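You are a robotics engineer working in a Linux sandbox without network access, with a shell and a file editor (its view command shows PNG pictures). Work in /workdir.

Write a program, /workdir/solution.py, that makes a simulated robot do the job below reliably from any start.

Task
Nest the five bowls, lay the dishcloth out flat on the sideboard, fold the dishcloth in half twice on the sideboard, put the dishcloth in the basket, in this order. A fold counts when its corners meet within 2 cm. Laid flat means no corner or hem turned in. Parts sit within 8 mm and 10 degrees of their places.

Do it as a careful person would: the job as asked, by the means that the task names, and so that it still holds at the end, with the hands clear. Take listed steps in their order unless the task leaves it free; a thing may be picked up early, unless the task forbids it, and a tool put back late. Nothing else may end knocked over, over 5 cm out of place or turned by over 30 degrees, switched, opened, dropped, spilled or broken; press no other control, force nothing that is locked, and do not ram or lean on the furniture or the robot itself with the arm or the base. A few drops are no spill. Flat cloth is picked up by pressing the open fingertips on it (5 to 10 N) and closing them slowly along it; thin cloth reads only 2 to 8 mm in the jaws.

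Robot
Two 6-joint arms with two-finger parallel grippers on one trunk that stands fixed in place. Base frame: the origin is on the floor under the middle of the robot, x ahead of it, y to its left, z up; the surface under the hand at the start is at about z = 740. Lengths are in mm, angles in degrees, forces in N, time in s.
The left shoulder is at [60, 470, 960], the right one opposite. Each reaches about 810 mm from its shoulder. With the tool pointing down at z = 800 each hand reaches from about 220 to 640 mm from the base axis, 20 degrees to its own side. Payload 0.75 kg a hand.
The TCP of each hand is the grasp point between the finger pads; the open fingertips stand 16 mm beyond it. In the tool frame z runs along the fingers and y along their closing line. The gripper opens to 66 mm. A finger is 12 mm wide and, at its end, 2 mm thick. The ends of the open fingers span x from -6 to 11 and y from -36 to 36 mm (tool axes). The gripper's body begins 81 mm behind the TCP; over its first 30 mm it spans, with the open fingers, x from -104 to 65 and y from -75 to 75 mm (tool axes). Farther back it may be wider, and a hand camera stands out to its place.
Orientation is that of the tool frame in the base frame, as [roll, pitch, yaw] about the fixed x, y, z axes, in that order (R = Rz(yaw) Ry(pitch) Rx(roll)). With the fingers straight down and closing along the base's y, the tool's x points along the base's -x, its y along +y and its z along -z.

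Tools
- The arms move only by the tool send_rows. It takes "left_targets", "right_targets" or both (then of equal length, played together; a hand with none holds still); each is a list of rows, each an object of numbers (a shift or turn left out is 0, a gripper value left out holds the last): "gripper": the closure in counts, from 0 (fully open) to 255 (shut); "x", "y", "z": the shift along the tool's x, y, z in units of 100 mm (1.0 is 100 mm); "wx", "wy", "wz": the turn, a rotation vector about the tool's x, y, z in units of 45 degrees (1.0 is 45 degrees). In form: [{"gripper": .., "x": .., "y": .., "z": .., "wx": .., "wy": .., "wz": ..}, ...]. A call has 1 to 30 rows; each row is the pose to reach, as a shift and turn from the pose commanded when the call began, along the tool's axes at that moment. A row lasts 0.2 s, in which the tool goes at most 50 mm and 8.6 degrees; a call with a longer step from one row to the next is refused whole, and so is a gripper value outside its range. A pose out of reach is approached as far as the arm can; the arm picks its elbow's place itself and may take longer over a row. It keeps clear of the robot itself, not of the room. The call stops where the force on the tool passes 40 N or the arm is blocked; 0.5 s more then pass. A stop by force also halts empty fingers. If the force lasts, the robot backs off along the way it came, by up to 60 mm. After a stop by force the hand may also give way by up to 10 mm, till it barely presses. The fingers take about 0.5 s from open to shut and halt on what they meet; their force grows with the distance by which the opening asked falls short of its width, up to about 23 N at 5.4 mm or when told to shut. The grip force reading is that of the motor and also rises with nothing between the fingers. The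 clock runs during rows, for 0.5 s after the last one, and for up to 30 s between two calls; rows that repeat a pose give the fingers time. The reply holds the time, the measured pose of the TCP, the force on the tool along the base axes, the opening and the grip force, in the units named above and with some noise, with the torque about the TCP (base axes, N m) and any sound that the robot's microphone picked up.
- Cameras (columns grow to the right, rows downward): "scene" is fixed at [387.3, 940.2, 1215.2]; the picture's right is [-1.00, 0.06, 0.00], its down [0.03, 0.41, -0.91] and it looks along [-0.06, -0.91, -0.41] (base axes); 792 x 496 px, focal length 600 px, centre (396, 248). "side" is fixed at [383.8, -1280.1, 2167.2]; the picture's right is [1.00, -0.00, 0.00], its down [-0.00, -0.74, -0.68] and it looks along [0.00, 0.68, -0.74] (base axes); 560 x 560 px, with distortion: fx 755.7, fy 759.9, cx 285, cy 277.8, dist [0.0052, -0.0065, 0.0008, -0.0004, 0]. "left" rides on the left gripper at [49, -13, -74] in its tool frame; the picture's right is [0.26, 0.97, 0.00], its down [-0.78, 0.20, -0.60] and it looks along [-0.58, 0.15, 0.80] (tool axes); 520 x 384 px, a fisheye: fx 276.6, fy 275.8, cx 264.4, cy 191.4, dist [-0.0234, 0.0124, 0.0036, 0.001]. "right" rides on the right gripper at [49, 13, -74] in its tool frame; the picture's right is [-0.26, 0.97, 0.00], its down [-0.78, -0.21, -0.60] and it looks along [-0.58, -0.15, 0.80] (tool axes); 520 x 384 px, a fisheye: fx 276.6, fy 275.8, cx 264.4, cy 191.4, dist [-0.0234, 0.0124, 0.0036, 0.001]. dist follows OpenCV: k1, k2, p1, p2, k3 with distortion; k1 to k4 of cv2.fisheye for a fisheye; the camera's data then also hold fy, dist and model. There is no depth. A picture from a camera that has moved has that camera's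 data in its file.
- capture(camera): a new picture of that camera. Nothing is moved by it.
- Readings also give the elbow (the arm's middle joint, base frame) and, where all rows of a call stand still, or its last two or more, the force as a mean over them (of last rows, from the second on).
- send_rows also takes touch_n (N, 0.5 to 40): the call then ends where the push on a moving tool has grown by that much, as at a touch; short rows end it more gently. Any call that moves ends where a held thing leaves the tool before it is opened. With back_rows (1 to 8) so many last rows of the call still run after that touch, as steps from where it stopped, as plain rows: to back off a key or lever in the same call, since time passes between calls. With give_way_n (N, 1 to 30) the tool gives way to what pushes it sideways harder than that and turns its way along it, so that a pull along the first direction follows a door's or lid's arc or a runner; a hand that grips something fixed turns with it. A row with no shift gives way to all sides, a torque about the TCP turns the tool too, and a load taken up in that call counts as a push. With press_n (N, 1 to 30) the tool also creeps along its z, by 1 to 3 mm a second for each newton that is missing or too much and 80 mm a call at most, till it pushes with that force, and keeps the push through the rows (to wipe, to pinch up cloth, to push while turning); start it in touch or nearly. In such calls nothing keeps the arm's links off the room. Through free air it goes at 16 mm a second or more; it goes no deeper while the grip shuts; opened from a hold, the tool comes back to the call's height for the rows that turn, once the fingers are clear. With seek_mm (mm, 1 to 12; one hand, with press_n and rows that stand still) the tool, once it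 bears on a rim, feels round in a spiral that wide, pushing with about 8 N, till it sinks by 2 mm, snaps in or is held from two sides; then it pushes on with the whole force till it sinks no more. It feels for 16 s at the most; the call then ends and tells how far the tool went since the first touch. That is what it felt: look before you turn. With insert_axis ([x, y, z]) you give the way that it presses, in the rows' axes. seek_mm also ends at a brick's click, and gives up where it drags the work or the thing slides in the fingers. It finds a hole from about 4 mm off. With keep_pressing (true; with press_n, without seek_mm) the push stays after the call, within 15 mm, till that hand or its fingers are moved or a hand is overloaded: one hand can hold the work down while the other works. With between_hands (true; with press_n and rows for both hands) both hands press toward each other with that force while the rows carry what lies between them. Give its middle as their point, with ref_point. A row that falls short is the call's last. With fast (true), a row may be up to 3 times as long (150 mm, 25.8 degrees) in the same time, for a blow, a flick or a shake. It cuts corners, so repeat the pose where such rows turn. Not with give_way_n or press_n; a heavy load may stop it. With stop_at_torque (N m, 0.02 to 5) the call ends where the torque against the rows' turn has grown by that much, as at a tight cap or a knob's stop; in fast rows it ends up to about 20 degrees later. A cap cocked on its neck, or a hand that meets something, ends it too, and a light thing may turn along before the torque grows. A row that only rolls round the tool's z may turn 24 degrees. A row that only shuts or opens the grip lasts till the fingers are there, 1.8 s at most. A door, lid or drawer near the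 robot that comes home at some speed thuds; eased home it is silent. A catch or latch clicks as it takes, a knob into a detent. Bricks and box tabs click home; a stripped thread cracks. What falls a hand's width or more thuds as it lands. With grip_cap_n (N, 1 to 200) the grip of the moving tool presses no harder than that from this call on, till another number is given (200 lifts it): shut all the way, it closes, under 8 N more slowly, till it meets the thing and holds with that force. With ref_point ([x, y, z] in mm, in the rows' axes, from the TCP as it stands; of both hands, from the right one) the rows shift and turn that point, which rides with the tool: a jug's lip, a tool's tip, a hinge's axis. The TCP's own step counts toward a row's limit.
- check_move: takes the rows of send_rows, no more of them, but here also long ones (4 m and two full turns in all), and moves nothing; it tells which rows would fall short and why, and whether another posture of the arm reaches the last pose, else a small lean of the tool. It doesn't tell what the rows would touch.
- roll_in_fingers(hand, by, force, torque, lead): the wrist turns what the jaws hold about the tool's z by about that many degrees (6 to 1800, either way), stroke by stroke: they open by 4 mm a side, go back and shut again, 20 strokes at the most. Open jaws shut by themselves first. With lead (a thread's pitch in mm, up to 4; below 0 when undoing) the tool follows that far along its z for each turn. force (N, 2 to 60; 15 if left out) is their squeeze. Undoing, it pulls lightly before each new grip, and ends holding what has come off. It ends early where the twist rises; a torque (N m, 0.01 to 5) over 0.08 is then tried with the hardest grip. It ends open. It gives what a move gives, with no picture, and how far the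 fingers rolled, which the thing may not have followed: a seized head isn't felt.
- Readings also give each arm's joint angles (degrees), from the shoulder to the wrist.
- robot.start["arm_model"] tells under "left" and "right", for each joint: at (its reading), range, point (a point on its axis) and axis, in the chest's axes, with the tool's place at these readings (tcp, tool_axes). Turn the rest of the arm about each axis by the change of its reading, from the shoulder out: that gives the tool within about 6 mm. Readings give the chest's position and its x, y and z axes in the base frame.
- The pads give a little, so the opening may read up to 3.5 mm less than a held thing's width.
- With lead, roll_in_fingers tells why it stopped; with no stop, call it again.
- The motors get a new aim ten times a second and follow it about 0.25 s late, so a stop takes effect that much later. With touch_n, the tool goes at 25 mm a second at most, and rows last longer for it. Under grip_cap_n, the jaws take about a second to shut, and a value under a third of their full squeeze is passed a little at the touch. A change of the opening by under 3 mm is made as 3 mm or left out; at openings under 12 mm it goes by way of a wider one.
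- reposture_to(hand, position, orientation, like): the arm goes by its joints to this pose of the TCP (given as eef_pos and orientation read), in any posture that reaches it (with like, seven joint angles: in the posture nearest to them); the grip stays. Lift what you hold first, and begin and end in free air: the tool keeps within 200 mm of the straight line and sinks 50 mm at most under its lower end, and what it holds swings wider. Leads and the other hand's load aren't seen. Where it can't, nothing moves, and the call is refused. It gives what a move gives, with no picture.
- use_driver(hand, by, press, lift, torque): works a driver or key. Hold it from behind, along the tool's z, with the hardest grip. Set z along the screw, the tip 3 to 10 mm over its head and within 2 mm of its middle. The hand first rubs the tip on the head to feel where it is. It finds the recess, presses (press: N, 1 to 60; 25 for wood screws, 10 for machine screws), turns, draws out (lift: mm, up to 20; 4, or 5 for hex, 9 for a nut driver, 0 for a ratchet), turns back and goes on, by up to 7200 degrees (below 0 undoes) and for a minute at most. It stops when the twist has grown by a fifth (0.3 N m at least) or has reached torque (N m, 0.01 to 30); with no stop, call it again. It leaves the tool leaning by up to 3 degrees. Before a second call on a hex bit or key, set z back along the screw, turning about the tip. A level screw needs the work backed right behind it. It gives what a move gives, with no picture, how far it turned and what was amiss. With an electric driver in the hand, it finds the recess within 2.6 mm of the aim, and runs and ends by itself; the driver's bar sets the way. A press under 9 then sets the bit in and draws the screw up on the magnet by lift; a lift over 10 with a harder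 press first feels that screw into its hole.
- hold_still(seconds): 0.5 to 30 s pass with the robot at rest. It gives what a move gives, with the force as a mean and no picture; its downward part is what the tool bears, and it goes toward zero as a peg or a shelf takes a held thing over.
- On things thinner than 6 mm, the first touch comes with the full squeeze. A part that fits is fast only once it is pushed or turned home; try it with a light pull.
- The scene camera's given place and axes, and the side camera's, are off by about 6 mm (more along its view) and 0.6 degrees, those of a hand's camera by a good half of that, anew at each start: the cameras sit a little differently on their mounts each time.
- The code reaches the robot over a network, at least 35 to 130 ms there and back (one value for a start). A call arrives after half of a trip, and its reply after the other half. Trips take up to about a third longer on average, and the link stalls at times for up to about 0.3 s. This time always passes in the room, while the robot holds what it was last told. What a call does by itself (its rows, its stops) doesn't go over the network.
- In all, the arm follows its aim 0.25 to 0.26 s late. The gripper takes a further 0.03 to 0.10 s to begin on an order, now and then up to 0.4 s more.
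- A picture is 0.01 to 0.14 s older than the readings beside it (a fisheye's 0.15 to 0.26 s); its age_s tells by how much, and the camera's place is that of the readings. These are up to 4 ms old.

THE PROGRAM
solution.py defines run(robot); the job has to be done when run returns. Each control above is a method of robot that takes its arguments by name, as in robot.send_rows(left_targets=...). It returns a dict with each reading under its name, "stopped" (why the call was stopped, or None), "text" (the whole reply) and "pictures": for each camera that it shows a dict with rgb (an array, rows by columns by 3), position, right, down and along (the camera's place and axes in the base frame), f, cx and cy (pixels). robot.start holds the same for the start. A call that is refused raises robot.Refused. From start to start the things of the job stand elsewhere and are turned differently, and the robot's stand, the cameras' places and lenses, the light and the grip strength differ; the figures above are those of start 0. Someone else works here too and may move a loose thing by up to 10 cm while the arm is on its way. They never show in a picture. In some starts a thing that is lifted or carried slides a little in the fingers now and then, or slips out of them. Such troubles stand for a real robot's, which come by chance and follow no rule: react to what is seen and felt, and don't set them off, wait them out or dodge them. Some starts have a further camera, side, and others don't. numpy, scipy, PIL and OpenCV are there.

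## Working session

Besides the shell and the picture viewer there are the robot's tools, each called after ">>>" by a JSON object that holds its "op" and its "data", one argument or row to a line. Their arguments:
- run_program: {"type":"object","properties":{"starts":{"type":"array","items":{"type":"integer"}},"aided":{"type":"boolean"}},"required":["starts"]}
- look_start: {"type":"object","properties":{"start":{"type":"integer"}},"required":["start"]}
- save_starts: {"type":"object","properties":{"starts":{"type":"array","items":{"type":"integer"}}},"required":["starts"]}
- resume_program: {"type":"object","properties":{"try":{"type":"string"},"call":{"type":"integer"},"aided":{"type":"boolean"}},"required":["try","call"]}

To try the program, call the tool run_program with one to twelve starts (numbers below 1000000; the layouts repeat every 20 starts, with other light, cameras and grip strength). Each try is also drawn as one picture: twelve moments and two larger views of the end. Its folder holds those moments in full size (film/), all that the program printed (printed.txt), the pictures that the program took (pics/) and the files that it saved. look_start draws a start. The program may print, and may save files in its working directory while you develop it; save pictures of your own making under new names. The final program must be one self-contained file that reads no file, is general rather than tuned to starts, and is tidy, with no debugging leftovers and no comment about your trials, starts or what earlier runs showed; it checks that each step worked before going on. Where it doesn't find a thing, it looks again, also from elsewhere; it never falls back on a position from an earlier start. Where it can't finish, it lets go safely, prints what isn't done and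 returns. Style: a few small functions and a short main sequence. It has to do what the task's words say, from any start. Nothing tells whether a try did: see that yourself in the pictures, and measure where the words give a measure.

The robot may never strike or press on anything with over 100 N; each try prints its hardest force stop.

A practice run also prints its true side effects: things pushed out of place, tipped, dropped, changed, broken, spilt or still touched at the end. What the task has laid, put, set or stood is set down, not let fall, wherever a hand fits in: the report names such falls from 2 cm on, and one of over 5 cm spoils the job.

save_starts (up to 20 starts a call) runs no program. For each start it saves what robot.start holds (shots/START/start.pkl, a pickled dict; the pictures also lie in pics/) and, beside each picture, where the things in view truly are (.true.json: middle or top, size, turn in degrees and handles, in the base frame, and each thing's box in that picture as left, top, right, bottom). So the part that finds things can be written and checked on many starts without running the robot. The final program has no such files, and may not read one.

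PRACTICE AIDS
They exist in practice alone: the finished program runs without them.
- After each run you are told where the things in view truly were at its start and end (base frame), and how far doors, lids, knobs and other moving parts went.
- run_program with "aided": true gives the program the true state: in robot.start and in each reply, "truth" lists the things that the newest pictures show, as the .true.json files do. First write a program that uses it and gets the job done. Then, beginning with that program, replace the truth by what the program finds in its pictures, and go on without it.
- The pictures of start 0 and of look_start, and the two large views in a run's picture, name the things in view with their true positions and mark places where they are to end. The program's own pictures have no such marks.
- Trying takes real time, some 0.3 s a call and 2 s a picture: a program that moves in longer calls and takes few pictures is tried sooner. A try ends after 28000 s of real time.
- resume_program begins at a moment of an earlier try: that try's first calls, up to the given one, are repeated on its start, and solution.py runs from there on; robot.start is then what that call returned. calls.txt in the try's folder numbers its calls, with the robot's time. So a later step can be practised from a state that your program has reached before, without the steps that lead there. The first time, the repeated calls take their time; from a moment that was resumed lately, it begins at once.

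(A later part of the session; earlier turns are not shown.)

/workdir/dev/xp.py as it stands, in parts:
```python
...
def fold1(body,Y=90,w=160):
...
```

```bash
cd /workdir; cat src/6_cloth.py src/7_main.py; cat dev/hook.py
```

```text
# ---------------------------------------------------------------- laying the cloth flat

FLAT = at((420, 5))                           # middle of the cloth when it lies spread
OUTWARD = (135, -135, -45, 45)                # to its corners: near left, near right, far right, far left


def touching(point, yaw, lean, heading):
    """Pose in which the lower edge of the leaning fingertips is at the point's height."""
    return point + UP * 5.5 * np.sin(np.radians(abs(lean))), pointing(yaw, lean, heading)


def draw(body, corners):
    """Press a fingertip on each of the corners {index: place} and slide it to where it belongs."""
    starts, ends = {}, {}
    for index, corner in corners.items():
        arm, out = body.left if OUTWARD[index] > 0 else body.right, level(OUTWARD[index])
        goal = FLAT + np.sign(out) * (BREADTH / 2, LENGTH / 2, 0) + 3 * out
        start, end = (at(point - 24 * out, 2) for point in (corner, goal))
        farthest = max(start, end, key=lambda point: apart(point, arm.points[0]))
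        away = bearing(farthest - arm.points[0])
        lean = next((lean for lean in (0, 10, 20, 30) if arm.ease(touching(farthest, away, lean, away)) > 14), 35)
        starts[arm], ends[arm] = touching(start, away, lean, away), touching(end, away, lean, away)
        travel(body, arm, shifted(starts[arm], 45 * UP), clearance=55, width=12, rest=0)
    body.go(raised(starts, 14), speed=80, tolerance=1.5)
    body.go(raised(starts, 2), speed=40, rest=0)
    body.go(raised(starts, 0), press=6)
    body.go(raised(ends, 0), press=6, speed=40, rest=2)
    body.go(raised(ends, 70), speed=70, rest=0)


def raised(poses, height):
    """Routes that take the hands to so high over their poses."""
    return {arm: [shifted(pose, height * UP)] for arm, pose in poses.items()}


def lies_flat(corners, plans):
    """Whether the cloth is as long, broad and large as it can be, and where it was drawn to."""
    sides = [apart(corners[i], corners[(i + 1) % 4]) for i in range(4)]
    area = np.any([plan.cloth for plan in plans], axis=0).sum() / (LENGTH * BREADTH)
    diagonals = [apart(corners[i], corners[i + 2]) for i in range(2)]
    trace("flat?", np.round(sides), np.round(diagonals), round(area, 3), truly(body=None))
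    return (min(np.array(sides) - 2 * (LENGTH, BREADTH)) > -11 and area > 0.91
            and min(diagonals) > np.hypot(LENGTH, BREADTH) - 12 and apart(np.mean(corners, axis=0), FLAT) < 20)


def lay_flat(body):
    """Draw the corners out, singly and then against each other, till the cloth lies flat; its corners."""
    plan = find_cloth(body)
    corners = [plan.corner(heading) for heading in OUTWARD]
    for count, indices in enumerate([(2,), (3,), (0,)] + [(3, 1), (2, 0)] * 5):
        if count >= 6:
            corners, plans = map(list, zip(*[see_corner(body, *each) for each in zip(OUTWARD, corners)]))
            if lies_flat(corners, plans + [find_cloth(body)]):
                return corners
        else:
            for index in indices:
                corners[index], _ = see_corner(body, OUTWARD[index], corners[index])
        draw(body, {index: corners[index] for index in indices})
        trace("drawn", indices, truly(body))
        for index in indices:
            corners[index] = FLAT + np.sign(level(OUTWARD[index])) * (BREADTH / 2, LENGTH / 2, 0)
    raise Unfinished("the dishcloth would not lie flat")


# ---------------------------------------------------------------- pinching it up

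def roll_of(axes):
    """By how many degrees the fingers' closing line is off level."""
    return np.degrees(np.arcsin(axes[2, 1]))


def press_level(body, poses, force, free):
    """Bear down with a force beyond the free loads, rolling each hand till both its fingertips bear."""
    goals, push = dict(poses), dict.fromkeys(poses, 0.6 * force)
    for _ in range(6):
        commands = {}
        for arm, goal in goals.items():
            commands[arm], arm.aim, arm.lead = arm.commands_along([goal] * 2, push[arm])
        body.send(commands)
        rolls = {arm: roll_of(arm.pose[1]) for arm in poses}
        lacks = {arm: force - (arm.load - free[arm]) for arm in poses}
        if max(map(abs, rolls.values())) < 0.3 and max(lacks.values()) < 1:
            break
        for arm, (tip, axes) in goals.items():
            if abs(rolls[arm]) >= 0.3:
                goals[arm] = tip, turn(-rolls[arm] * unit(np.cross(axes[:, 1], UP))) @ axes
            push[arm] += 0.7 * max(lacks[arm], 0)
    trace("press", [((arm.pose[0] - poses[arm][0]).round(1).tolist(), round(arm.load - free[arm], 1), round(rolls[arm], 2)) for arm in poses])


def ease_off(body, arms, height):
    """Raise pressing fingertips by a small height, with the elbow: the shoulder moves only in jerks."""
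    goals = {arm: arm.pose[0][2] + height for arm in arms}
    for arm in arms:
        arm.aim, arm.lead = arm.joints, np.zeros(6)
    for _ in range(7):
        lacks = {arm: goals[arm] - arm.pose[0][2] for arm in arms}
        trace("ease", [(round(height - lacks[arm], 1), round(roll_of(arm.pose[1]), 1)) for arm in arms])
        if max(lacks.values()) < 0.7:
            break
        for arm in arms:
            if lacks[arm] >= 0.7:
                jacobian = arm.chain(arm.joints + arm.offset)[2][2:, 2:]
                arm.aim = arm.aim + np.r_[0, 0, np.linalg.solve(jacobian, [min(lacks[arm], 2), 0, 0, 0])]
        body.send({arm: [arm.aim + arm.sag] * 2 for arm in arms})


def close_slowly(body, arms, width):
    """Close the fingers to an opening at 40 mm a second; False if the robot stopped that."""
    return body.fingers(arms, width, rows=max(2, round((max(arm.width for arm in arms) - width) / 8)))


def gather(body, poses, force, halfway):
    """Pinch up a ridge: press, close half way so that all layers buckle, ease off and shut."""
    arms = list(poses)
    body.go(raised(poses, 14), speed=80, tolerance=1.2)
    body.go(raised(poses, 4), speed=30)
    free = {arm: arm.load for arm in arms}
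    for _ in range(3):
        press_level(body, poses, force, free)
        close_slowly(body, arms, halfway)
        if max(arm.width for arm in arms) < halfway + 6:
            break
    trace("closed", [(arm.width, round(arm.load - free[arm], 1)) for arm in arms], truly(body))
    if halfway:
        ease_off(body, arms, V['rise'])
        for _ in range(3):
            if close_slowly(body, arms, 0):
                break
    trace("shut", [arm.width for arm in arms], truly(body))
    if not all(arm.holding for arm in arms):
        raise Mishap("the fingers did not catch the dishcloth")


def release(body, arms):
    """Open the fingers a little and draw them back along themselves."""
    body.fingers(arms, 18)
    body.go({arm: [shifted(arm.goal, -55 * arm.goal[1][:, 2])] for arm in arms}, speed=60, rest=0)


# ---------------------------------------------------------------- folding it

STRIP = at((338, -50))                        # where the hands lay down the first crease
QUARTER = at((435, -10))                      # and the second


def hem_grip(body, arm, near, far):
    """Hover over the middle of the hem between two corners; the pose for pinching it there."""
    along = bearing(far - near)
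    inward = along - 90 * arm.side
    middle = (near + far) / 2 + 19 * level(inward)
    travel(body, arm, shifted(touching(middle, inward - 11, 8, inward - 11), 45 * UP), 60, width=41, rest=2)
    view = body.look(arm)
    hem, border = Plan(view, body).edge(middle, inward + 180), nearest_border(view, middle, along)
    trace("hem", arm.name, round(apart(hem, middle), 1), None if border is None else (border - middle).round(1), truly(body))
    if abs(apart(hem, middle) - 19) > 14:
        raise Mishap("the dishcloth is no longer where it was laid")
    spot = (middle if border is None else border) + (19 - apart(hem, middle)) * level(inward)
    return touching(at(spot, 2), inward - 11, 8, inward - 11)


def fold_once(body, corners):
    """Lift the cloth by the middles of its short hems, so that it hangs in half, and lay it down."""
    poses = {body.right: hem_grip(body, body.right, corners[1], corners[2]),
             body.left: hem_grip(body, body.left, corners[0], corners[3])}
    gather(body, poses, 9, 0)
    left, right = (poses[arm][0] for arm in body.arms)

    def station(middle, height, roll):
        return {arm: (at(middle + [0, arm.side * (apart(left, right) / 2 + 1.5), 0], height),
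                      turn([0, -roll, 0]) @ pointing(-90 * arm.side, 8, -90 * arm.side)) for arm in body.arms}

    carry(body, [station((left + right) / 2, 150, 0), station(STRIP + [150, 0, 0], 145, 10)], tolerance=2.5)
    body.robot.hold_still(seconds=1)
    trace("hang", truly(body))
    carry(body, [station(STRIP + [ahead, 0, 0], height, roll) for ahead, height, roll in (
        (145, 130, 12), (115, 110, 15), (62, 68, 25), (18, 24, 32), (0, 10, 32))], speed=60)
    trace("low", [(arm.pose[0] - arm.goal[0]).round(1).tolist() for arm in body.arms], truly(body))
    release(body, body.arms)


def strip_grips(body):
    """Look the once folded cloth over; the poses for pinching its middle line with both hands."""
    left, right = (see_corner(body, 45 * side, STRIP + [130, side * LENGTH / 2, 0])[0] for side in (1, -1))
    heading = bearing(left - right) - 90
    middle = at((left + right) / 2 - 55 * level(heading), 4)
    plan = Plan(overlook(body, body.right, middle, 220), body)
    hem = plan.edge(middle, heading)
    breadth = apart(hem, plan.edge(middle, heading + 180))
    trace("FOLD1", round(apart(left, right)), round(breadth), round(heading, 1), truly(body))
    if abs(apart(left, right) - LENGTH) > 25 or abs(breadth - BREADTH / 2) > 25:
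        raise Mishap("the first fold did not come out even")
    poses = {}
    for arm, inside, lean in ((body.right, 22, 0), (body.left, 112, 33)):
        spot = hem - inside * level(heading)
        border = nearest_border(plan.view, spot, heading + 90)
        trace("border", None if border is None else (border - spot).round(1))
        poses[arm] = touching((spot if border is None else border) + 5 * level(heading), heading, lean, heading)
    return poses


def fold_again(body):
    """Lift the strip by its middle line, turn it and draw it back on over the front edge."""
    left, right = body.arms
    poses = strip_grips(body)
    travel(body, right, shifted(poses[right], 30 * UP), clearance=60, width=OPEN)
    travel(body, left, shifted(poses[left], np.array([0, 130, 40])), clearance=60, width=OPEN, rest=0)
    body.go({left: [shifted(poses[left], 30 * UP)]}, speed=90)
    gather(body, poses, 5, V['half'])
    near, far = poses[left][0], poses[right][0]
    middle, facing = (near + far) / 2, bearing(far - near)

    def station(xy, height, heading, left_lean, right_lean, roll=0):
        reach = (apart(near, far) / 2 + 1.5) * level(heading)
        return {arm: (at(xy, height) - arm.side * reach, turn([0, roll, 0]) @ pointing(heading, lean, heading))
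                for arm, lean in ((left, left_lean), (right, right_lean))}

    x, y, gap = *QUARTER[:2], body.front - 19
    carry(body, [station(middle, 30, facing, 33, 0), station(middle - [20, 0, 0], 100, facing, 33, 0),
                 station(middle - [45, 10, 0], 195, facing - 10, 33, -2), station((355, y - 25), 195, -45, 30, -10),
                 station((320, y - 10), 195, -70, 28, -20), station((gap, y), 195, -90, 25, -22)], tolerance=2.5)
    body.robot.hold_still(seconds=1)
    trace("hang", truly(body))
    carry(body, [station((ahead, y), height, -90, 25, -22, roll) for ahead, height, roll in (
        (gap, 125, 0), (290, 75, 15), (340, 35, 24), (x - 30, 16, 20))], speed=60)
    carry(body, [station((x, y), 11, -90, 25, -22, 5)], speed=40, tolerance=2)
    trace("low", [(arm.pose[0] - arm.goal[0]).round(1).tolist() for arm in body.arms], truly(body))
    release(body, body.arms)


# ---------------------------------------------------------------- putting it in the basket

def quarter_outline(body, point, height):
    """Plan of the twice folded cloth near a point, and its middle, if its outline is a tidy quarter."""
    plan = Plan(overlook(body, body.right, point - [20, 10, 0], 280), body, height)
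    if len(plan.points) < 5000:
        raise Mishap("the folded dishcloth is not where it was laid")
    middle, sides, angle = cv2.minAreaRect(plan.points.astype(np.float32))
    trace("QUARTER", np.round(middle), np.round(sides), round(angle), len(plan.points), truly(body))
    if abs(np.sort(sides) - (BREADTH / 2, LENGTH / 2)).max() > 30:
        raise Mishap("the second fold did not come out even")
    return plan, at(middle), angle


def crease_pose(point, heading, roll=0, lean=15):
    """Pose of the right hand with its fingers closing across a crease that faces a heading."""
    return point, turn(roll * level(heading + 90)) @ pointing(heading + 90, lean, heading + 90)


def take_quarter(body):
    """Take the quarter by the faces of the ridge that stands along its crease; the crease's heading."""
    arm = body.right
    plan, middle, angle = quarter_outline(body, QUARTER - [70, 0, 0], 5)
    heading = (angle + 45) % 90 - 45
    crease = Plan(plan.view, body, 24).edge(middle, heading) - 6 * level(heading)
    trace("crease", crease.round(), round(heading, 1))
    pose = crease_pose(at(crease, 11), heading, 8)
    travel(body, arm, shifted(pose, 45 * UP), clearance=70, width=40, rest=0)
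    body.go({arm: [shifted(pose, 22 * UP)]}, speed=60, tolerance=1.5)
    body.go({arm: [pose]}, speed=40, tolerance=1.5)
    trace("over", (arm.pose[0] - arm.goal[0]).round(1), truly(body))
    for _ in range(3):
        if close_slowly(body, [arm], 0):
            break
    trace("shut", arm.width, truly(body))
    if not arm.holding:
        raise Mishap("the fingers did not catch the dishcloth")
    return heading


def put_in_basket(body):
    """Swing the quarter round on the sideboard and draw it, crease first, over the basket's rim."""
    arm = body.right
    basket, turned = find_basket(body)
    facing = take_quarter(body)
    heading = turned - 90
    start, lane = at(arm.pose[0]), basket - 10 * level(turned)
    entry = lane - 150 * level(heading) + 25 * level(turned)
    swing = heading - 6 - facing
    pivot = (start + entry) / 2 + np.cross(UP, entry - start) / (2 * np.tan(np.radians(swing / 2)))
    stations = [crease_pose(at(pivot + turn(share * swing * UP) @ (start - pivot), height), facing + share * swing)
                for share, height in ((0.08, 20), (0.25, 35), (0.5, 50), (0.75, 70), (1, 78))]
    stations += [crease_pose(at(lane + ahead * level(heading) + aside * level(turned), height), heading, 0, lean)
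                 for ahead, aside, height, lean in ((-70, 16, 78, 10), (0, 8, 68, 10), (45, 2, 35, 5), (66, 0, 14, 0))]
    carry(body, [{arm: pose} for pose in stations[:-1]], speed=50, tolerance=3)
    carry(body, [{arm: stations[-1]}], speed=50)
    trace("low", (arm.pose[0] - arm.goal[0]).round(1), truly(body))
    release(body, [arm])
    middle = quarter_outline(body, basket, 12)[1]
    if apart(middle, basket) > 35:
        raise Unfinished("the dishcloth is not wholly in the basket")


# ---------------------------------------------------------------- the job

def do_job(body):
    for arm in body.arms:
        body.begin(arm)
    calibrate(body, body.bowls, survey(body))
    trace([arm.offset.round(1).tolist() for arm in body.arms], round(body.front, 1), round(body.wall, 1))
    nest_bowls(body)
    make_room(body)
    checkpoint(body, "slid")
    corners = lay_flat(body)
    checkpoint(body, "flat", corners)
    fold_once(body, corners)
    checkpoint(body, "fold1")
    fold_again(body)
    checkpoint(body, "fold2")
    put_in_basket(body)


def run(robot):
    body = Body(robot)
    try:
        do_job(body)
    except (Unfinished, robot.Refused) as why:
        trace("UNFINISHED", why)
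        print(f"Not done: {why}.")
    let_go(body, body.arms)

# ---- development hook
import pickle, os, sys, traceback, time, re
_LOG=[]; _T=[0.0]; _B=[0]; _TR=open('trace.txt','w'); _TAP=[None]; _VIEWS=[]; _CMD=[]
np.set_printoptions(linewidth=200,suppress=True)
def trace(*a): a=(str(a[0]),)+a[1:]; print('%.0f #%d'%(_T[0],len(_LOG)+_B[0]),re.sub(r'np\.(?:float|int)\d+\(([^)]*)\)',r'\1',' '.join(map(str,a))),file=_TR,flush=True); a[0] in V.get('shots',()) and _TAP[0].capture(camera='scene')
class Tap:
    def __init__(s,robot): s.robot=robot; s.start=robot.start; s.Refused=robot.Refused; s.truth=robot.start.get('truth'); _TAP[0]=s; s.cloth=None
    def __getattr__(s,n):
        def f(**k):
            r=getattr(s.robot,n)(**k)
            _T[0]=r.get('t',_T[0]); s.truth=r.get('truth',s.truth)
            s.cloth=next((t for t in s.truth or [] if t['name']=='dishcloth'),s.cloth)
            _LOG.append((n,{a:b for a,b in k.items() if 'targets' not in a},{a:b for a,b in r.items() if a!='pictures'}))
            if r.get('stopped') or n!='capture':
                extra=[l for l in r['text'].split('\n') if not l.startswith(('t:','left_','right_','chest')) and 'joints allow' not in l and not l.startswith('stops so far') and 'mean' not in l]
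                if extra: trace('!!',n,' | '.join(extra)[:200])
            return r
        return f
def truly(body=None,point=None):
    t=_TAP[0].cloth
    if t is None: return ''
    T=np.array(t['own_corners'])
    if point is not None:
        i=np.linalg.norm(T[:,:2]-point[:2],axis=1).argmin(); return 'err%d %s'%(i,(point-T[i])[:2].round().astype(int).tolist())
    spread=max(np.linalg.norm(p-q) for p in T for q in T); I=lambda x:np.round(x).astype(int).tolist()
    if spread<90: s='SPREAD %.1f at %s %s'%(spread,I(T.mean(0)),I(T-T.mean(0)))
    elif max(np.linalg.norm(T[3]-T[0]),np.linalg.norm(T[2]-T[1]))<90: s='GAPS %s %s NL %s NR %s'%(I(T[3]-T[0]),I(T[2]-T[1]),I(T[0]),I(T[1]))
    else: s=str(I(T))
    return '| %s top %d open %.2f'%(s,t['top_z'],t['lies_open'])
_look=Body.look
def _look2(self,arm):
    v=_look(self,arm); _VIEWS.append((len(_LOG),arm.name,v.joints,v.width,v.eye,v.axes,v.tool)); return v
Body.look=_look2
def scene(body): body.robot.capture(camera='scene')
def checkpoint(body,name,*things):
    st=dict(call=len(_LOG)+_B[0],arms=[dict(a.__dict__) for a in body.arms],front=body.front,wall=body.wall,bowls=[b.place for b in body.bowls],things=things)
    pickle.dump(st,open(name+'.pkl','wb')); trace('checkpoint',name,truly())
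def restore(robot,path):
    st=pickle.load(open(path,'rb')); body=Body.__new__(Body); body.robot=robot
    body.arms=tuple(Arm.__new__(Arm) for _ in range(2)); body.left,body.right=body.arms
    for a,d in zip(body.arms,st['arms']): a.__dict__.update(d)
    body.front,body.wall=st['front'],st['wall']; _B[0]=st['call']; body.bowls=bowl_set()
    for b,p in zip(body.bowls,st['bowls']): b.place=p
    return body,st['things']
_send=Body.send
def _send2(self,commands,grip=None,**o):
    r=_send(self,commands,grip,**o)
    for a in commands: _CMD.append((len(_LOG)+_B[0],a.name,a.command,a.aim,a.joints,a.force,a.width))
    return r
Body.send=_send2
main=run
def run(robot):
    try:
        vary(robot); main(Tap(robot))
    except Exception:
        trace(traceback.format_exc()[-900:]); print(traceback.format_exc()[-300:])
    pickle.dump((_LOG,_VIEWS),open('log.pkl','wb')); pickle.dump(_CMD,open('cmd.pkl','wb'))
def lot(robot,n): return int(robot.start['pictures']['scene']['rgb'].astype(int).sum())%n if 'scene' in robot.start.get('pictures',{}) else 0
V={}
def here(): return int(os.getcwd().split('start')[-1].split('_')[0].split('/')[0])
def resumed(robot,batch,name):
    trace(os.getcwd(),time.time()); return restore(robot,'/workdir/runs/%s_start%d/%s.pkl'%(batch,here(),name))
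```

```bash
cd /workdir; cat src/5_cloth_view.py; cat dev/n11.py dev/n12.py dev/n13.py dev/t9.py; cat dev/n1.py dev/build.sh dev/sum.sh dev/show.sh
```

```text
# ---------------------------------------------------------------- seeing the cloth and the basket

LENGTH, BREADTH = 360.0, 280.0                # of the cloth
BASKET = np.array([271.0, 221.0, 43.0])       # its rim's length, breadth and height
CHECK = 20.0                                  # side of the cloth's checks; it creases along their borders


def nearest_border(view, point, heading):
    """The border between checks that passes a point most closely, across a heading; None if unclear."""
    along, aside = np.meshgrid(np.arange(-40, 40.0), np.arange(-14, 15.0, 2))
    hidden = view.hidden().astype(np.float32)
    redness = np.log((view.rgb[..., 0] + 5) / (view.rgb[..., 1] + 5))
    best = 0.0
    for slant in np.arange(-0.3, 0.31, 0.06):
        pixels = view.pixels(point + (along + slant * aside)[..., None] * level(heading)
                             + aside[..., None] * level(heading + 90))
        weight = (1 - sample(hidden, pixels)) * np.cos(along * np.pi / 82)
        values = sample(redness, pixels)
        values -= (values * weight).sum(1, keepdims=True) / (weight.sum(1, keepdims=True) + 1e-6)
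        wave = (values * weight * np.exp(1j * np.pi * along / CHECK)).sum()
        clarity = abs(wave) / np.sqrt((values ** 2 * weight).sum() * weight.sum() + 1e-6)
        if clarity > best:
            best, offset = clarity, (np.angle(wave) / np.pi * CHECK) % CHECK - CHECK / 2
    return point + offset * level(heading) if best > 0.4 else None


class Plan:
    """A view laid out on a level over the sideboard, a pixel to the mm, and the cloth in it."""
    LOW, SIZE = np.array([200, -560]), (480, 1000)

    def __init__(self, view, body, height=3.0):
        self.view, self.height = view, height
        xy = np.moveaxis(np.indices(self.SIZE), 0, -1) + self.LOW
        pixels = view.pixels(np.dstack([xy, np.full(self.SIZE, TOP + height)]))
        self.seen = sample((~view.hidden()).astype(np.float32), pixels) > 0.9
        logs = np.log(sample(view.rgb, pixels) + 4)
        self.redness, self.warmth = logs[..., 0] - logs[..., 1], logs[..., 1] - logs[..., 2]
        board = self.seen & (xy[..., 0] > body.front + 3) & (xy[..., 0] < body.wall - 3)
        for bowl_height in (0, 50):
            spots = xy + (view.eye[:2] - xy) * (bowl_height - height) / (view.eye[2] - TOP - height)
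            board &= np.linalg.norm(spots - body.bowls[0].place[:2], axis=-1) > 62
        checks = shrink(board & (self.redness - self.warmth > 0.36), 2)
        self.cloth = np.zeros(self.SIZE, bool)
        if checks.sum() > 500:
            cool = board & (self.warmth < np.median(self.warmth[checks]) + 0.14)
            near = cv2.distanceTransform((~checks).astype(np.uint8), cv2.DIST_L2, 3) < 42
            _, labels = cv2.connectedComponents(grow(shrink(cool & near, 2), 2).astype(np.uint8))
            self.cloth = (np.bincount(labels[checks], minlength=labels.max() + 1) > 200)[labels] & (labels > 0)
        self.points = np.argwhere(self.cloth) + self.LOW

    def probe(self, image, points):
        return sample(image.astype(np.float32), np.atleast_2d(points[..., :2] - self.LOW)[..., ::-1])

    def shows(self, point):
        """Whether all is in view for some way round a point."""
        return self.probe(shrink(self.seen, 8), point[None, None]).item() > 0.5

    def edge(self, point, heading):
        """Where the cloth ends on the way from a point of it toward a heading."""
        along, aside = np.meshgrid(np.arange(0, 220.0), np.arange(-12, 13.0, 3))
        band = point + along[..., None] * level(heading) + aside[..., None] * level(heading + 90)
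        return point + np.median(self.probe(self.cloth, band).sum(1)) * level(heading)

    def corner(self, heading):
        """The cloth's outermost point toward a heading."""
        reach = self.points @ level(heading)[:2]
        return at(self.points[reach > reach.max() - 2].mean(0) + 2 * level(heading)[:2], self.height)

    def basket(self):
        """Middle and heading of the basket, whose wicker is yellower than the wood; None if not seen."""
        yellowness = cv2.GaussianBlur(self.warmth - self.redness, (0, 0), 1.5)
        bare = self.seen & ~grow(self.cloth, 4)
        wood, wicker = np.percentile(yellowness[bare & (self.warmth > 0.25)], (15, 90))
        votes = np.clip(3 * (yellowness - wood) / (wicker - wood + 1e-6) - 1.3, -1, 1) * bare
        best, found = 0.3, None
        for heading in range(-20, 21, 2):
            outline = cv2.boxPoints(((150, 170), tuple(BASKET[1::-1]), -heading)) * 16
            stencil = cv2.fillPoly(np.zeros((340, 300), np.float32), [outline.astype(np.int32)], 1, shift=4)
            scores = cv2.matchTemplate(votes.astype(np.float32), stencil / stencil.sum(), cv2.TM_CCORR)
            if scores.max() > best:
                best = scores.max()
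                found = at(self.LOW + np.unravel_index(scores.argmax(), scores.shape) + (170, 150)), heading
        return found


def find_cloth(body):
    """A plan that shows the cloth, from over the middle of the sideboard or else from its ends."""
    for arm, xy in ((body.right, (410, -50)), (body.left, (410, 150)), (body.right, (410, -280))):
        plan = Plan(overlook(body, arm, at(xy), 360), body)
        if len(plan.points) > 5000:
            return plan
    raise Unfinished("the dishcloth was not found")


def see_corner(body, heading, guess):
    """The cloth's corner toward a heading, looked at from over it, and the plan that shows it."""
    for _ in range(4):
        plan = Plan(overlook(body, body.left if heading > 0 else body.right, guess, 260), body)
        corner = (plan if len(plan.points) > 2000 else find_cloth(body)).corner(heading)
        trace("corner", heading, guess[:2].round(), corner[:2].round(), plan.shows(corner), truly(body, corner))
        if plan.shows(corner) and apart(corner, guess) < 70:
            return corner, plan
        guess = corner
    raise Mishap("a corner of the dishcloth could not be seen")


def find_basket(body):
    """Middle and heading of the basket, looked at from over it."""
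    point = at((440, -330))
    for other in (at((440, -220)), at((380, -400)), at((500, -330)), point):
        found = Plan(overlook(body, body.right, point - [25, 0, 0], 310), body, BASKET[2]).basket()
        trace("basket", found)
        if found and apart(found[0], point) < 50:
            return found
        point = found[0] if found else other
    raise Unfinished("the basket was not found")


def vary(robot): V.update(shots=('slid','pre'))
def spatula(arm,point,skew,dip,roll,width):
    """Pose with the tip of the finger that goes under the cloth at a point; roll 0: it is the lower one."""
    heading=-arm.side*(90+skew)
    axes=pointing(heading,90-dip,heading)@turn([0,0,-arm.side*(90+roll)])
    return point-axes[:,1]*arm.side*width/2,axes
def slide(body,spots,start,ends):
    """Press a fingertip of each hand on the cloth and slide it from (middle, heading) through others."""
    def poses(middle,heading):
        spin=turn(heading*UP); out={}
        for arm,spot in spots.items():
            point=middle+spin@spot; away=-90*arm.side+20*arm.side
            out[arm]=touching(point,heading+45,15,away)
        return out
    first=poses(*start)
    for arm in (body.right,body.left): travel(body,arm,shifted(first[arm],45*UP),clearance=60,width=12,rest=0)
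    body.go(raised(first,14),speed=80,tolerance=1.5)
    body.go(raised(first,2),speed=40,rest=0)
    body.go(raised(first,0),press=5)
    for end in ends:
        way=[poses(start[0]+s*(end[0]-start[0]),start[1]+s*(end[1]-start[1])) for s in np.linspace(0,1,2+int(abs(end[1]-start[1])/15))[1:]]
        body.go({arm:[p[arm] for p in way] for arm in spots},speed=40,press=5,rest=3)
        trace('slid',[(arm.pose[0]-arm.goal[0]).round(1).tolist() for arm in body.arms],round(body.front),truly(body)); start=end
    body.go(raised(way[-1],70),speed=70,rest=0)
def job(body):
    left,right=body.arms
    l,r=(see_corner(body,45*side,STRIP+[130,side*LENGTH/2,0])[0] for side in (1,-1))
    heading=bearing(l-r)-90; middle=at((l+r)/2-70*level(heading),4)
    slide(body,{left:np.array([-35,60,0]),right:np.array([45,-60,0])},(middle,heading),[(at((body.front+180-o,10),4),-90) for o in (5,25,35)])
    checkpoint(body,'over')
    overlook(body,left,at((300,80)),250); overlook(body,right,at((300,-60)),250)
    travel(body,right,spatula(right,at((body.front-15,-95),25),20,45,0,66),clearance=100,rest=2); body.look(right); trace('pre',right.joints.round(),truly(body))
def main(robot):
    body,_=resumed(robot,'070','fold1')
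    try: job(body)
    except Unfinished as why: trace('UNFINISHED',why)
def vary(robot): V.update(shots=('under','raised','shut','arc','low','QUARTER'))
def spatula(arm,point,skew,dip,width,over=0.0):
    """Pose with the tip of the finger that goes under the cloth at a point, turned over by an angle."""
    heading=-arm.side*(90+skew)
    axes=pointing(heading,90-dip,heading)@turn([0,0,-arm.side*(90+over)])
    return point-axes[:,1]*arm.side*width/2,axes
SK,DIP=8,45
def job(body):
    left,right=body.arms
    far,side={},{}
    for arm in (left,right):
        far[arm]=see_corner(body,45*arm.side,at((body.front+335,10+70*arm.side)))[0]
        plan=Plan(overlook(body,arm,at((body.front+50,10+60*arm.side)),230),body,3 if arm is right else 10)
        side[arm]=plan.edge(at((body.front+17,10)),90*arm.side)
        trace(arm.name,far[arm].round(1),side[arm].round(1))
    x=body.front-18
    def poses(inside,height,width=OPEN,dx=0):
        return {arm:spatula(arm,at((x+dx,side[arm][1]-arm.side*inside),height),SK,DIP,width) for arm in body.arms}
    def route(*keys): return {arm:[poses(*key)[arm] for key in keys] for arm in body.arms}
    def close(routes,widths):
        commands={}
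        for arm in routes: commands[arm],arm.aim,arm.lead=arm.commands_along(routes[arm],0)
        body.send(commands,list(widths))
    for arm in (right,left): travel(body,arm,poses(-45,42,OPEN,45)[arm],clearance=70,width=OPEN,rest=0)
    body.go(route((-25,20,OPEN,25),(-10,5,OPEN,3)),speed=60,tolerance=1.2)
    body.go(route((15,-20)),speed=30,tolerance=1.5)
    trace('under',[((arm.pose[0]-arm.goal[0]).round(1).tolist(),arm.force.round(1).tolist()) for arm in body.arms],truly(body)); body.look(right); body.look(left)
    body.go(route((16,-5)),speed=30,rest=0); close(route((16,-4,56),(17,0,50),(19,8,44,1),(21,16,38,2),(21,16,38,2)),(56,50,44,38,38))
    body.go(route((26,11,38,3)),speed=30,tolerance=1.5)
    trace('raised',truly(body)); body.look(right); body.look(left)
    widths=np.linspace(38,0,6)[1:]; close(route(*[(26,12,w,3) for w in widths]),widths); body.fingers(body.arms,0,rows=2)
    trace('shut',[(arm.width,(arm.pose[0]-arm.goal[0]).round(1).tolist()) for arm in body.arms],truly(body)); body.look(right); body.look(left)
    start={arm:poses(26,12,0,3)[arm][0] for arm in body.arms}
    checkpoint(body,'gripped',start[left],start[right],far[left],far[right])
    flip(body,start,far)
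def flip(body,start,far):
    left,right=body.arms
    def station(phi,over,extra=0):
        out={}
        for arm in body.arms:
            mid=far[arm][0]-LENGTH/2; r=mid-start[arm][0]; s,c=np.sin(np.radians(phi)),np.cos(np.radians(phi))
            rho=r*(1-0.1*abs(2*s*c))-14*s
            y=start[arm][1]+(1-c)/2*(far[arm][1]-arm.side*26-start[arm][1])-0*s
            out[arm]=spatula(arm,at((mid-rho*c,y),12+rho*s+extra),SK*c+20*s*c,DIP-35*s*s,0,over)
        return out
    carry(body,[station(10,10),station(25,30),station(45,60),station(70,85),station(95,105)],speed=60)
    trace('arc',truly(body))
    carry(body,[station(120,120),station(145,145),station(165,160)],speed=60,tolerance=1.5)
    trace('arc',truly(body)); body.look(right); body.look(left)
    carry(body,[station(180,174)],speed=40,tolerance=1.5)
    trace('low',[(arm.pose[0]-arm.goal[0]).round(1).tolist() for arm in body.arms],truly(body)); body.look(right); body.look(left)
    body.fingers(body.arms,12)
    body.go({arm:[shifted(arm.goal,np.array([0,arm.side*d,h])) for d,h in ((18,8),(40,20),(50,70))] for arm in body.arms},speed=40)
    checkpoint(body,'fold2')
    quarter_outline(body,at((490,10)),5)
def main(robot):
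    body,_=resumed(robot,'081','over')
    try: job(body)
    except Unfinished as why: trace('UNFINISHED',why)
def vary(robot): V.update(shots=('under','raised','shut','arc','low','QUARTER'))
def spatula(arm,point,skew,dip,width,over=0.0):
    """Pose with the tip of the finger that goes under the cloth at a point, turned over by an angle."""
    heading=-arm.side*(90+skew)
    axes=pointing(heading,90-dip,heading)@turn([0,0,-arm.side*(90+over)])
    return point-axes[:,1]*arm.side*width/2,axes
SK,DIP=8,45
def job(body):
    arm=body.right; V['shots']=('probe',)
    def P(out,h,sk,dip,w=66,over=0): return spatula(arm,at((body.front-out,-95),h),sk,dip,w,over)
    travel(body,arm,P(-30,45,8,45),clearance=70,width=OPEN,rest=0)
    for out,sk,dip in ((10,8,45),(18,8,45),(25,8,45),(32,8,45),(18,0,45),(18,8,55),(25,8,55)):
        body.go({arm:[P(out,5,sk,dip)]},speed=50,tolerance=1.2)
        for h in range(0,-33,-4):
            ok=body.move({arm:[P(out,h,sk,dip)]},speed=30,rest=2)
            miss=arm.pose[0]-arm.goal[0]
            if not ok or np.linalg.norm(miss)>6 or abs(arm.force).max()>14: break
        u=arm.pose[0]+arm.pose[1][:,1]*arm.side*33
        trace('probe',out,sk,dip,'h',h,(u-[body.front,-95,TOP]).round(1),arm.force)
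        body.go({arm:[P(out,5,sk,dip)]},speed=50)
    body.go({arm:[P(-30,45,8,45)]},speed=50)
def main(robot):
    body,_=resumed(robot,'081','over')
    try: job(body)
    except Unfinished as why: trace('UNFINISHED',why)
from load import *
import pickle
V={}; exec(open('n12.py').read())
st=pickle.load(open('/workdir/runs/070_start115/fold1.pkl','rb')); arms={}
for dd in st['arms']:
    a=Arm.__new__(Arm); a.__dict__.update(dd); arms[a.name]=a
R,L=arms['right'],arms['left']
def pts(p): return p[0]+(HAND-TIP)@p[1].T
def slab(p):
    P=np.vstack([pts(p),p[0]-216*p[1][:,2]-[40,0,0]]); m=(P[:,2]>840)&(P[:,2]<900); return round(P[m,0].min()) if m.any() else None
a=R
L_=[spatula(a,at((230+dx,-56+i),h),SK,DIP,w) for i,h,w,dx in ((-45,42,66,45),(-25,20,66,25),(-10,5,66,3),(15,-20,66,0),(21,16,38,2),(26,12,0,3))]
for phi,over in ((10,10),(25,30),(45,60),(70,85),(95,105),(120,120),(145,145),(165,160),(180,174)):
    r=170; s,c=np.sin(np.radians(phi)),np.cos(np.radians(phi)); rho=r*(1-0.1*abs(2*s*c))-14*s
    L_.append(spatula(a,at((402-rho*c,-30),12+rho*s),SK*c+20*s*c,DIP-35*s*s,0,over))
for p in L_: print(p[0].round(),round(a.ease(p)),a.posture(p).round(),round(pts(p)[:,2].min()-TOP),round(pts(p)[:,0].min()),round(pts(p)[:,0].max()),slab(p),p[1][:,2].round(2))
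def vary(robot):
    k=lot(robot,1009)
    V.update([dict(w1=41,f1=9,half1=0),dict(w1=66,f1=5,half1=33)][k%2])
    V['rise']=np.roll([7,9,11,13],k//2%4).tolist()
    V['shots']=('hang','low','FOLD1','QUARTER')
#!/bin/sh
cd /workdir; cat src/[1-8]_*.py dev/hook.py dev/$1 > solution.py; python3 -m py_compile solution.py; python3 -m pyflakes solution.py 2>/dev/null | grep -v "imported but\|redefinition"; date
cd /workdir; for d in $(ls -d runs/$1_* | sort -V); do echo "== $d"; grep -E "$2" $d/trace.txt | cut -c1-${3:-190}; done
cd /workdir; date; d=$(ls -d runs/$1_*|head -1); cat $d/trace.txt | cut -c1-260; rm -f v/a.jpg v/b.jpg
python3 dev/crop.py v/b.jpg 4 200 130 320 270 1.3 $d/pics/*scene.png; python3 dev/mont.py v/c.jpg 4 416 $(ls $d/pics/*.png | grep -v scene | tail -${2:-4})
python3 -c "
import cv2,numpy as np
a,b=cv2.imread('v/b.jpg'),cv2.imread('v/c.jpg'); w=max(a.shape[1],b.shape[1])
cv2.imwrite('v/a.jpg',np.vstack([np.pad(i,((0,0),(0,w-i.shape[1]),(0,0))) for i in (a,b)]))"
```

```bash
cd /workdir; ls runs | tail -30; ls runs/081_start115 runs/081_start115/film; ls v
```

```text
069_start108
069_start109
069_start110
069_start111
070_start112
070_start113
070_start114
070_start115
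070_start116
070_start117
070_start118
070_start119
070_start120
070_start121
070_start122
070_start123
071_start122
072_start115
073_start115
074_start0
075_start0
076_start117
076_start118
077_start115
078_start115
079_start115
080_start115
081_start115
082_start115
083_start115
runs/081_start115:
calls.txt
cmd.pkl
film
film.png
log.pkl
over.pkl
pics
printed.txt
solution.py
trace.txt

runs/081_start115/film:
00_360s.png
01_380s.png
02_380s.png
03_389s.png
04_389s.png
05_391s.png
06_391s.png
07_393s.png
08_393s.png
09_407s.png
10_407s.png
11_407s.png
a.jpg
a.png
c.jpg
d.jpg
left0.jpg
left1.jpg
m.jpg
right0.jpg
right1.jpg
scene0.jpg
scene1.jpg
```

```bash
cd /workdir
cat dev/load.py; cat dev/crop.py; cat dev/mont.py; grep -E "FOLD1|low|hang" runs/070_start115/trace.txt | cut -c1-220; ls runs/070_start115/pics | tail -22; python3 - <<'E'
import pickle,numpy as np
st=pickle.load(open('/workdir/runs/070_start115/fold1.pkl','rb')); print(st['arms'][0]['range'],st['arms'][1]['range'],st['bowls'][0])
E
```

```text
import glob,pickle,json,sys,time
for f in sorted(glob.glob('/workdir/src/[1-6]_*.py')): exec(compile(open(f).read(),f,'exec'))
np.set_printoptions(linewidth=200,suppress=True)
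from geo import truth,start
from mont import mont
def trace(*a): print(*a)
class Fake:
    def __init__(s,st): s.start=st
import sys,cv2,numpy as np,os
# crop.py out cols x y w h k files...
out,cols,x,y,w,h=sys.argv[1],*map(int,sys.argv[2:7]); k=float(sys.argv[7]); L=[]
for f in sys.argv[8:]:
    im=cv2.resize(cv2.imread(f)[y:y+h,x:x+w],None,fx=k,fy=k,interpolation=cv2.INTER_CUBIC)
    im=(255*(im/255.)**0.75).astype(np.uint8)
    cv2.putText(im,os.path.basename(f)[:-4],(5,16),0,0.5,(0,255,255),1); L.append(im)
while len(L)%cols: L.append(L[0]*0)
cv2.imwrite(out,np.vstack([np.hstack(L[i:i+cols]) for i in range(0,len(L),cols)]),[cv2.IMWRITE_JPEG_QUALITY,92])
import sys,cv2,numpy as np,os
def mont(ims,out,cols=3,w=520):
    L=[]
    for im,name in ims:
        im=cv2.resize(im,(w,int(im.shape[0]*w/im.shape[1])),interpolation=cv2.INTER_AREA if im.shape[1]>w else cv2.INTER_CUBIC)
        cv2.putText(im,name,(8,20),0,0.55,(0,255,255),2); L.append(im)
    h=max(i.shape[0] for i in L)
    L=[np.vstack([i,np.zeros((h-i.shape[0],w,3),np.uint8)]) for i in L]
    while len(L)%cols: L.append(L[0]*0)
    cv2.imwrite(out,np.vstack([np.hstack(L[i:i+cols]) for i in range(0,len(L),cols)]),[cv2.IMWRITE_JPEG_QUALITY,92])
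if __name__=='__main__':
    out,cols,w=sys.argv[1],int(sys.argv[2]),int(sys.argv[3])
    mont([(cv2.imread(f),os.path.basename(f)[:-4]) for f in sys.argv[4:]],out,cols,w)
52 #35 [[0.8, -0.1, 0.1, -2.6, 0.7, -1.6], [0.5, -0.3, 0.3, -1.2, 0.2, 4.0]] 248.5 641.2 {'w1': 41, 'f1': 9, 'half1': 0, 'rise': [11, 13, 7, 9], 'shots': ('hang', 'low', 'FOLD1', 'QUARTER')}
92 #59 pick yellow [413.7 359.5 740. ] [-0.  -0.3  0. ] (270, -1, 0)
106 #70 held yellow 13
111 #75 nested yellow [0.5 2.3 7.8]
352 #240 hang | GAPS [15, -6, -3] [23, 2, 5] NL [497, 130, 765] NR [498, -224, 759] top 898 open 0.09
359 #246 low [[5.2, -0.8, 3.7], [2.9, 2.4, 2.5]] | GAPS [6, -3, 1] [2, 3, 1] NL [475, 134, 741] NR [476, -226, 741] top 764 open 0.50
375 #256 FOLD1 358 144 -0.8 | GAPS [6, -3, 1] [2, 3, 1] NL [474, 135, 741] NR [475, -225, 741] top 757 open 0.51
406 #277 !! send_rows stopped in row 2 (right hand): the force on the tool changed by as much as was asked; the commanded pose now lies on the row's line, as far along as the tool got
249_right.json
249_right.png
251_left.json
251_left.png
253_right.json
253_right.png
256_right.json
256_right.png
258_left.json
258_left.png
277_scene.json
277_scene.png
283_scene.json
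283_scene.png
287_left.json
287_left.png
289_right.json
289_right.png
292_right.json
292_right.png
293_scene.json
293_scene.png
[[-175.  175.]
 [-104.   70.]
 [   2.  178.]
 [-175.  175.]
 [-105.  126.]
 [-175.  175.]] [[-175.  175.]
 [-104.   70.]
 [   2.  178.]
 [-175.  175.]
 [-105.  126.]
 [-175.  175.]] [355.26886475 320.         740.        ]
```

```bash
cd /workdir; d=runs/070_start115/pics; ls $d | grep scene.png; python3 dev/mont.py v/a.jpg 2 780 $d/251_left.png $d/253_right.png $d/256_right.png $d/257_scene.png 2>&1 | tail -1 || true; ls $d | grep -E "^2[45].*png"
```

```text
000_scene.png
277_scene.png
283_scene.png
293_scene.png
AttributeError: 'NoneType' object has no attribute 'shape'
245_left.png
247_right.png
249_right.png
251_left.png
253_right.png
256_right.png
258_left.png
```

```bash
cd /workdir; d=runs/070_start115/pics; python3 dev/mont.py v/a.jpg 2 700 $d/245_left.png $d/247_right.png $d/249_right.png $d/277_scene.png
```

```text
(no output)
```

View /workdir/v/a.jpg

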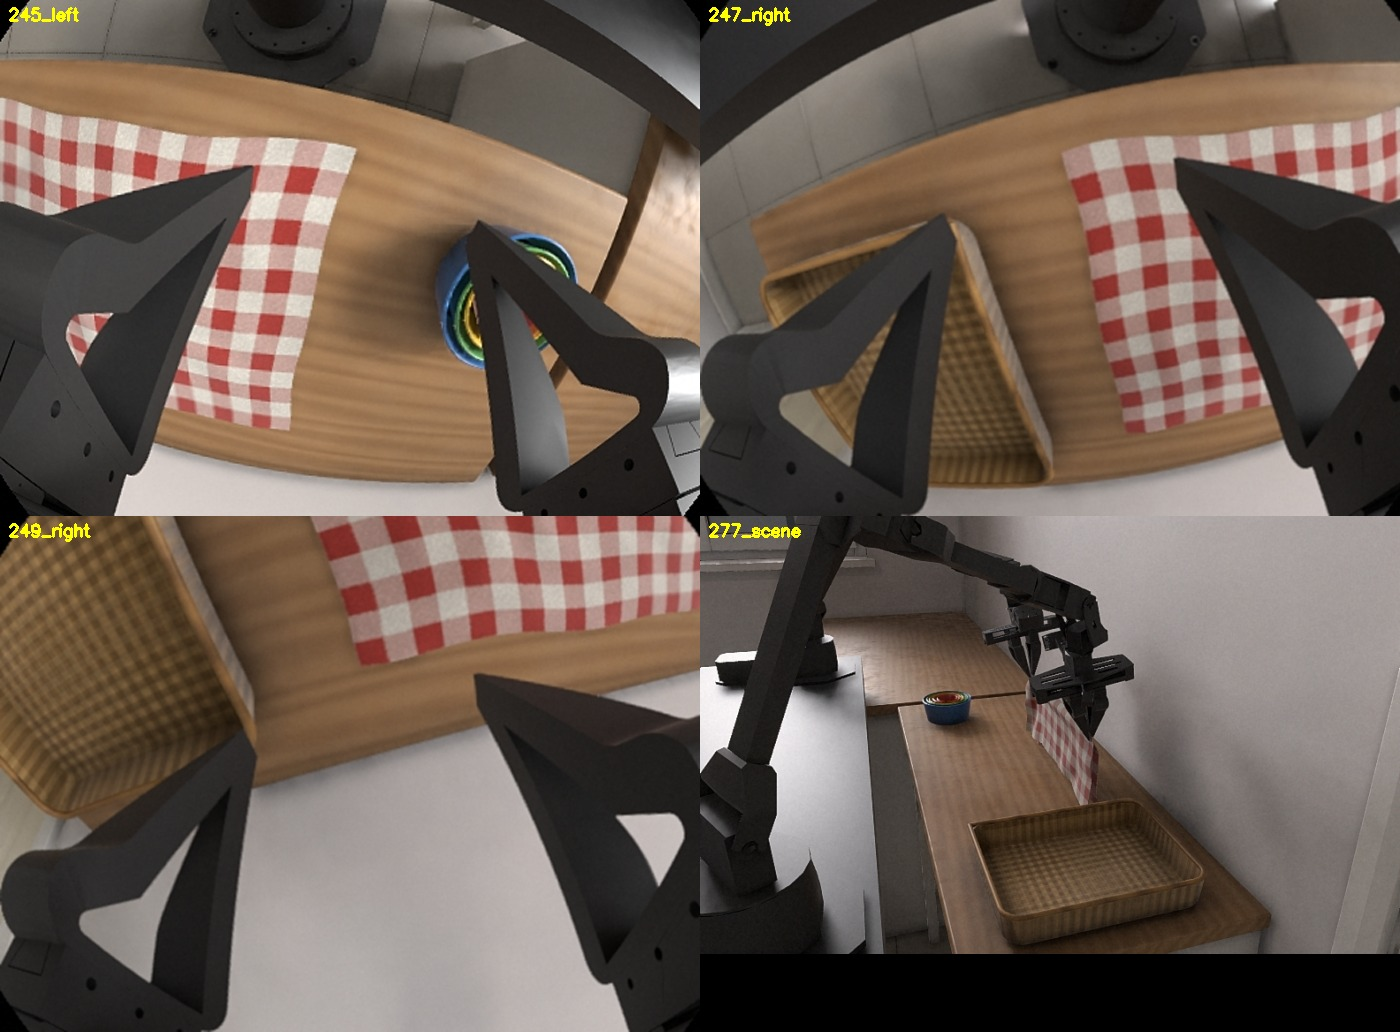

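```bash
cd /workdir; d=runs/070_start115/pics; python3 dev/mont.py v/a.jpg 2 700 $d/287_left.png $d/289_right.png $d/292_right.png $d/293_scene.png
```

```text
(no output)
```

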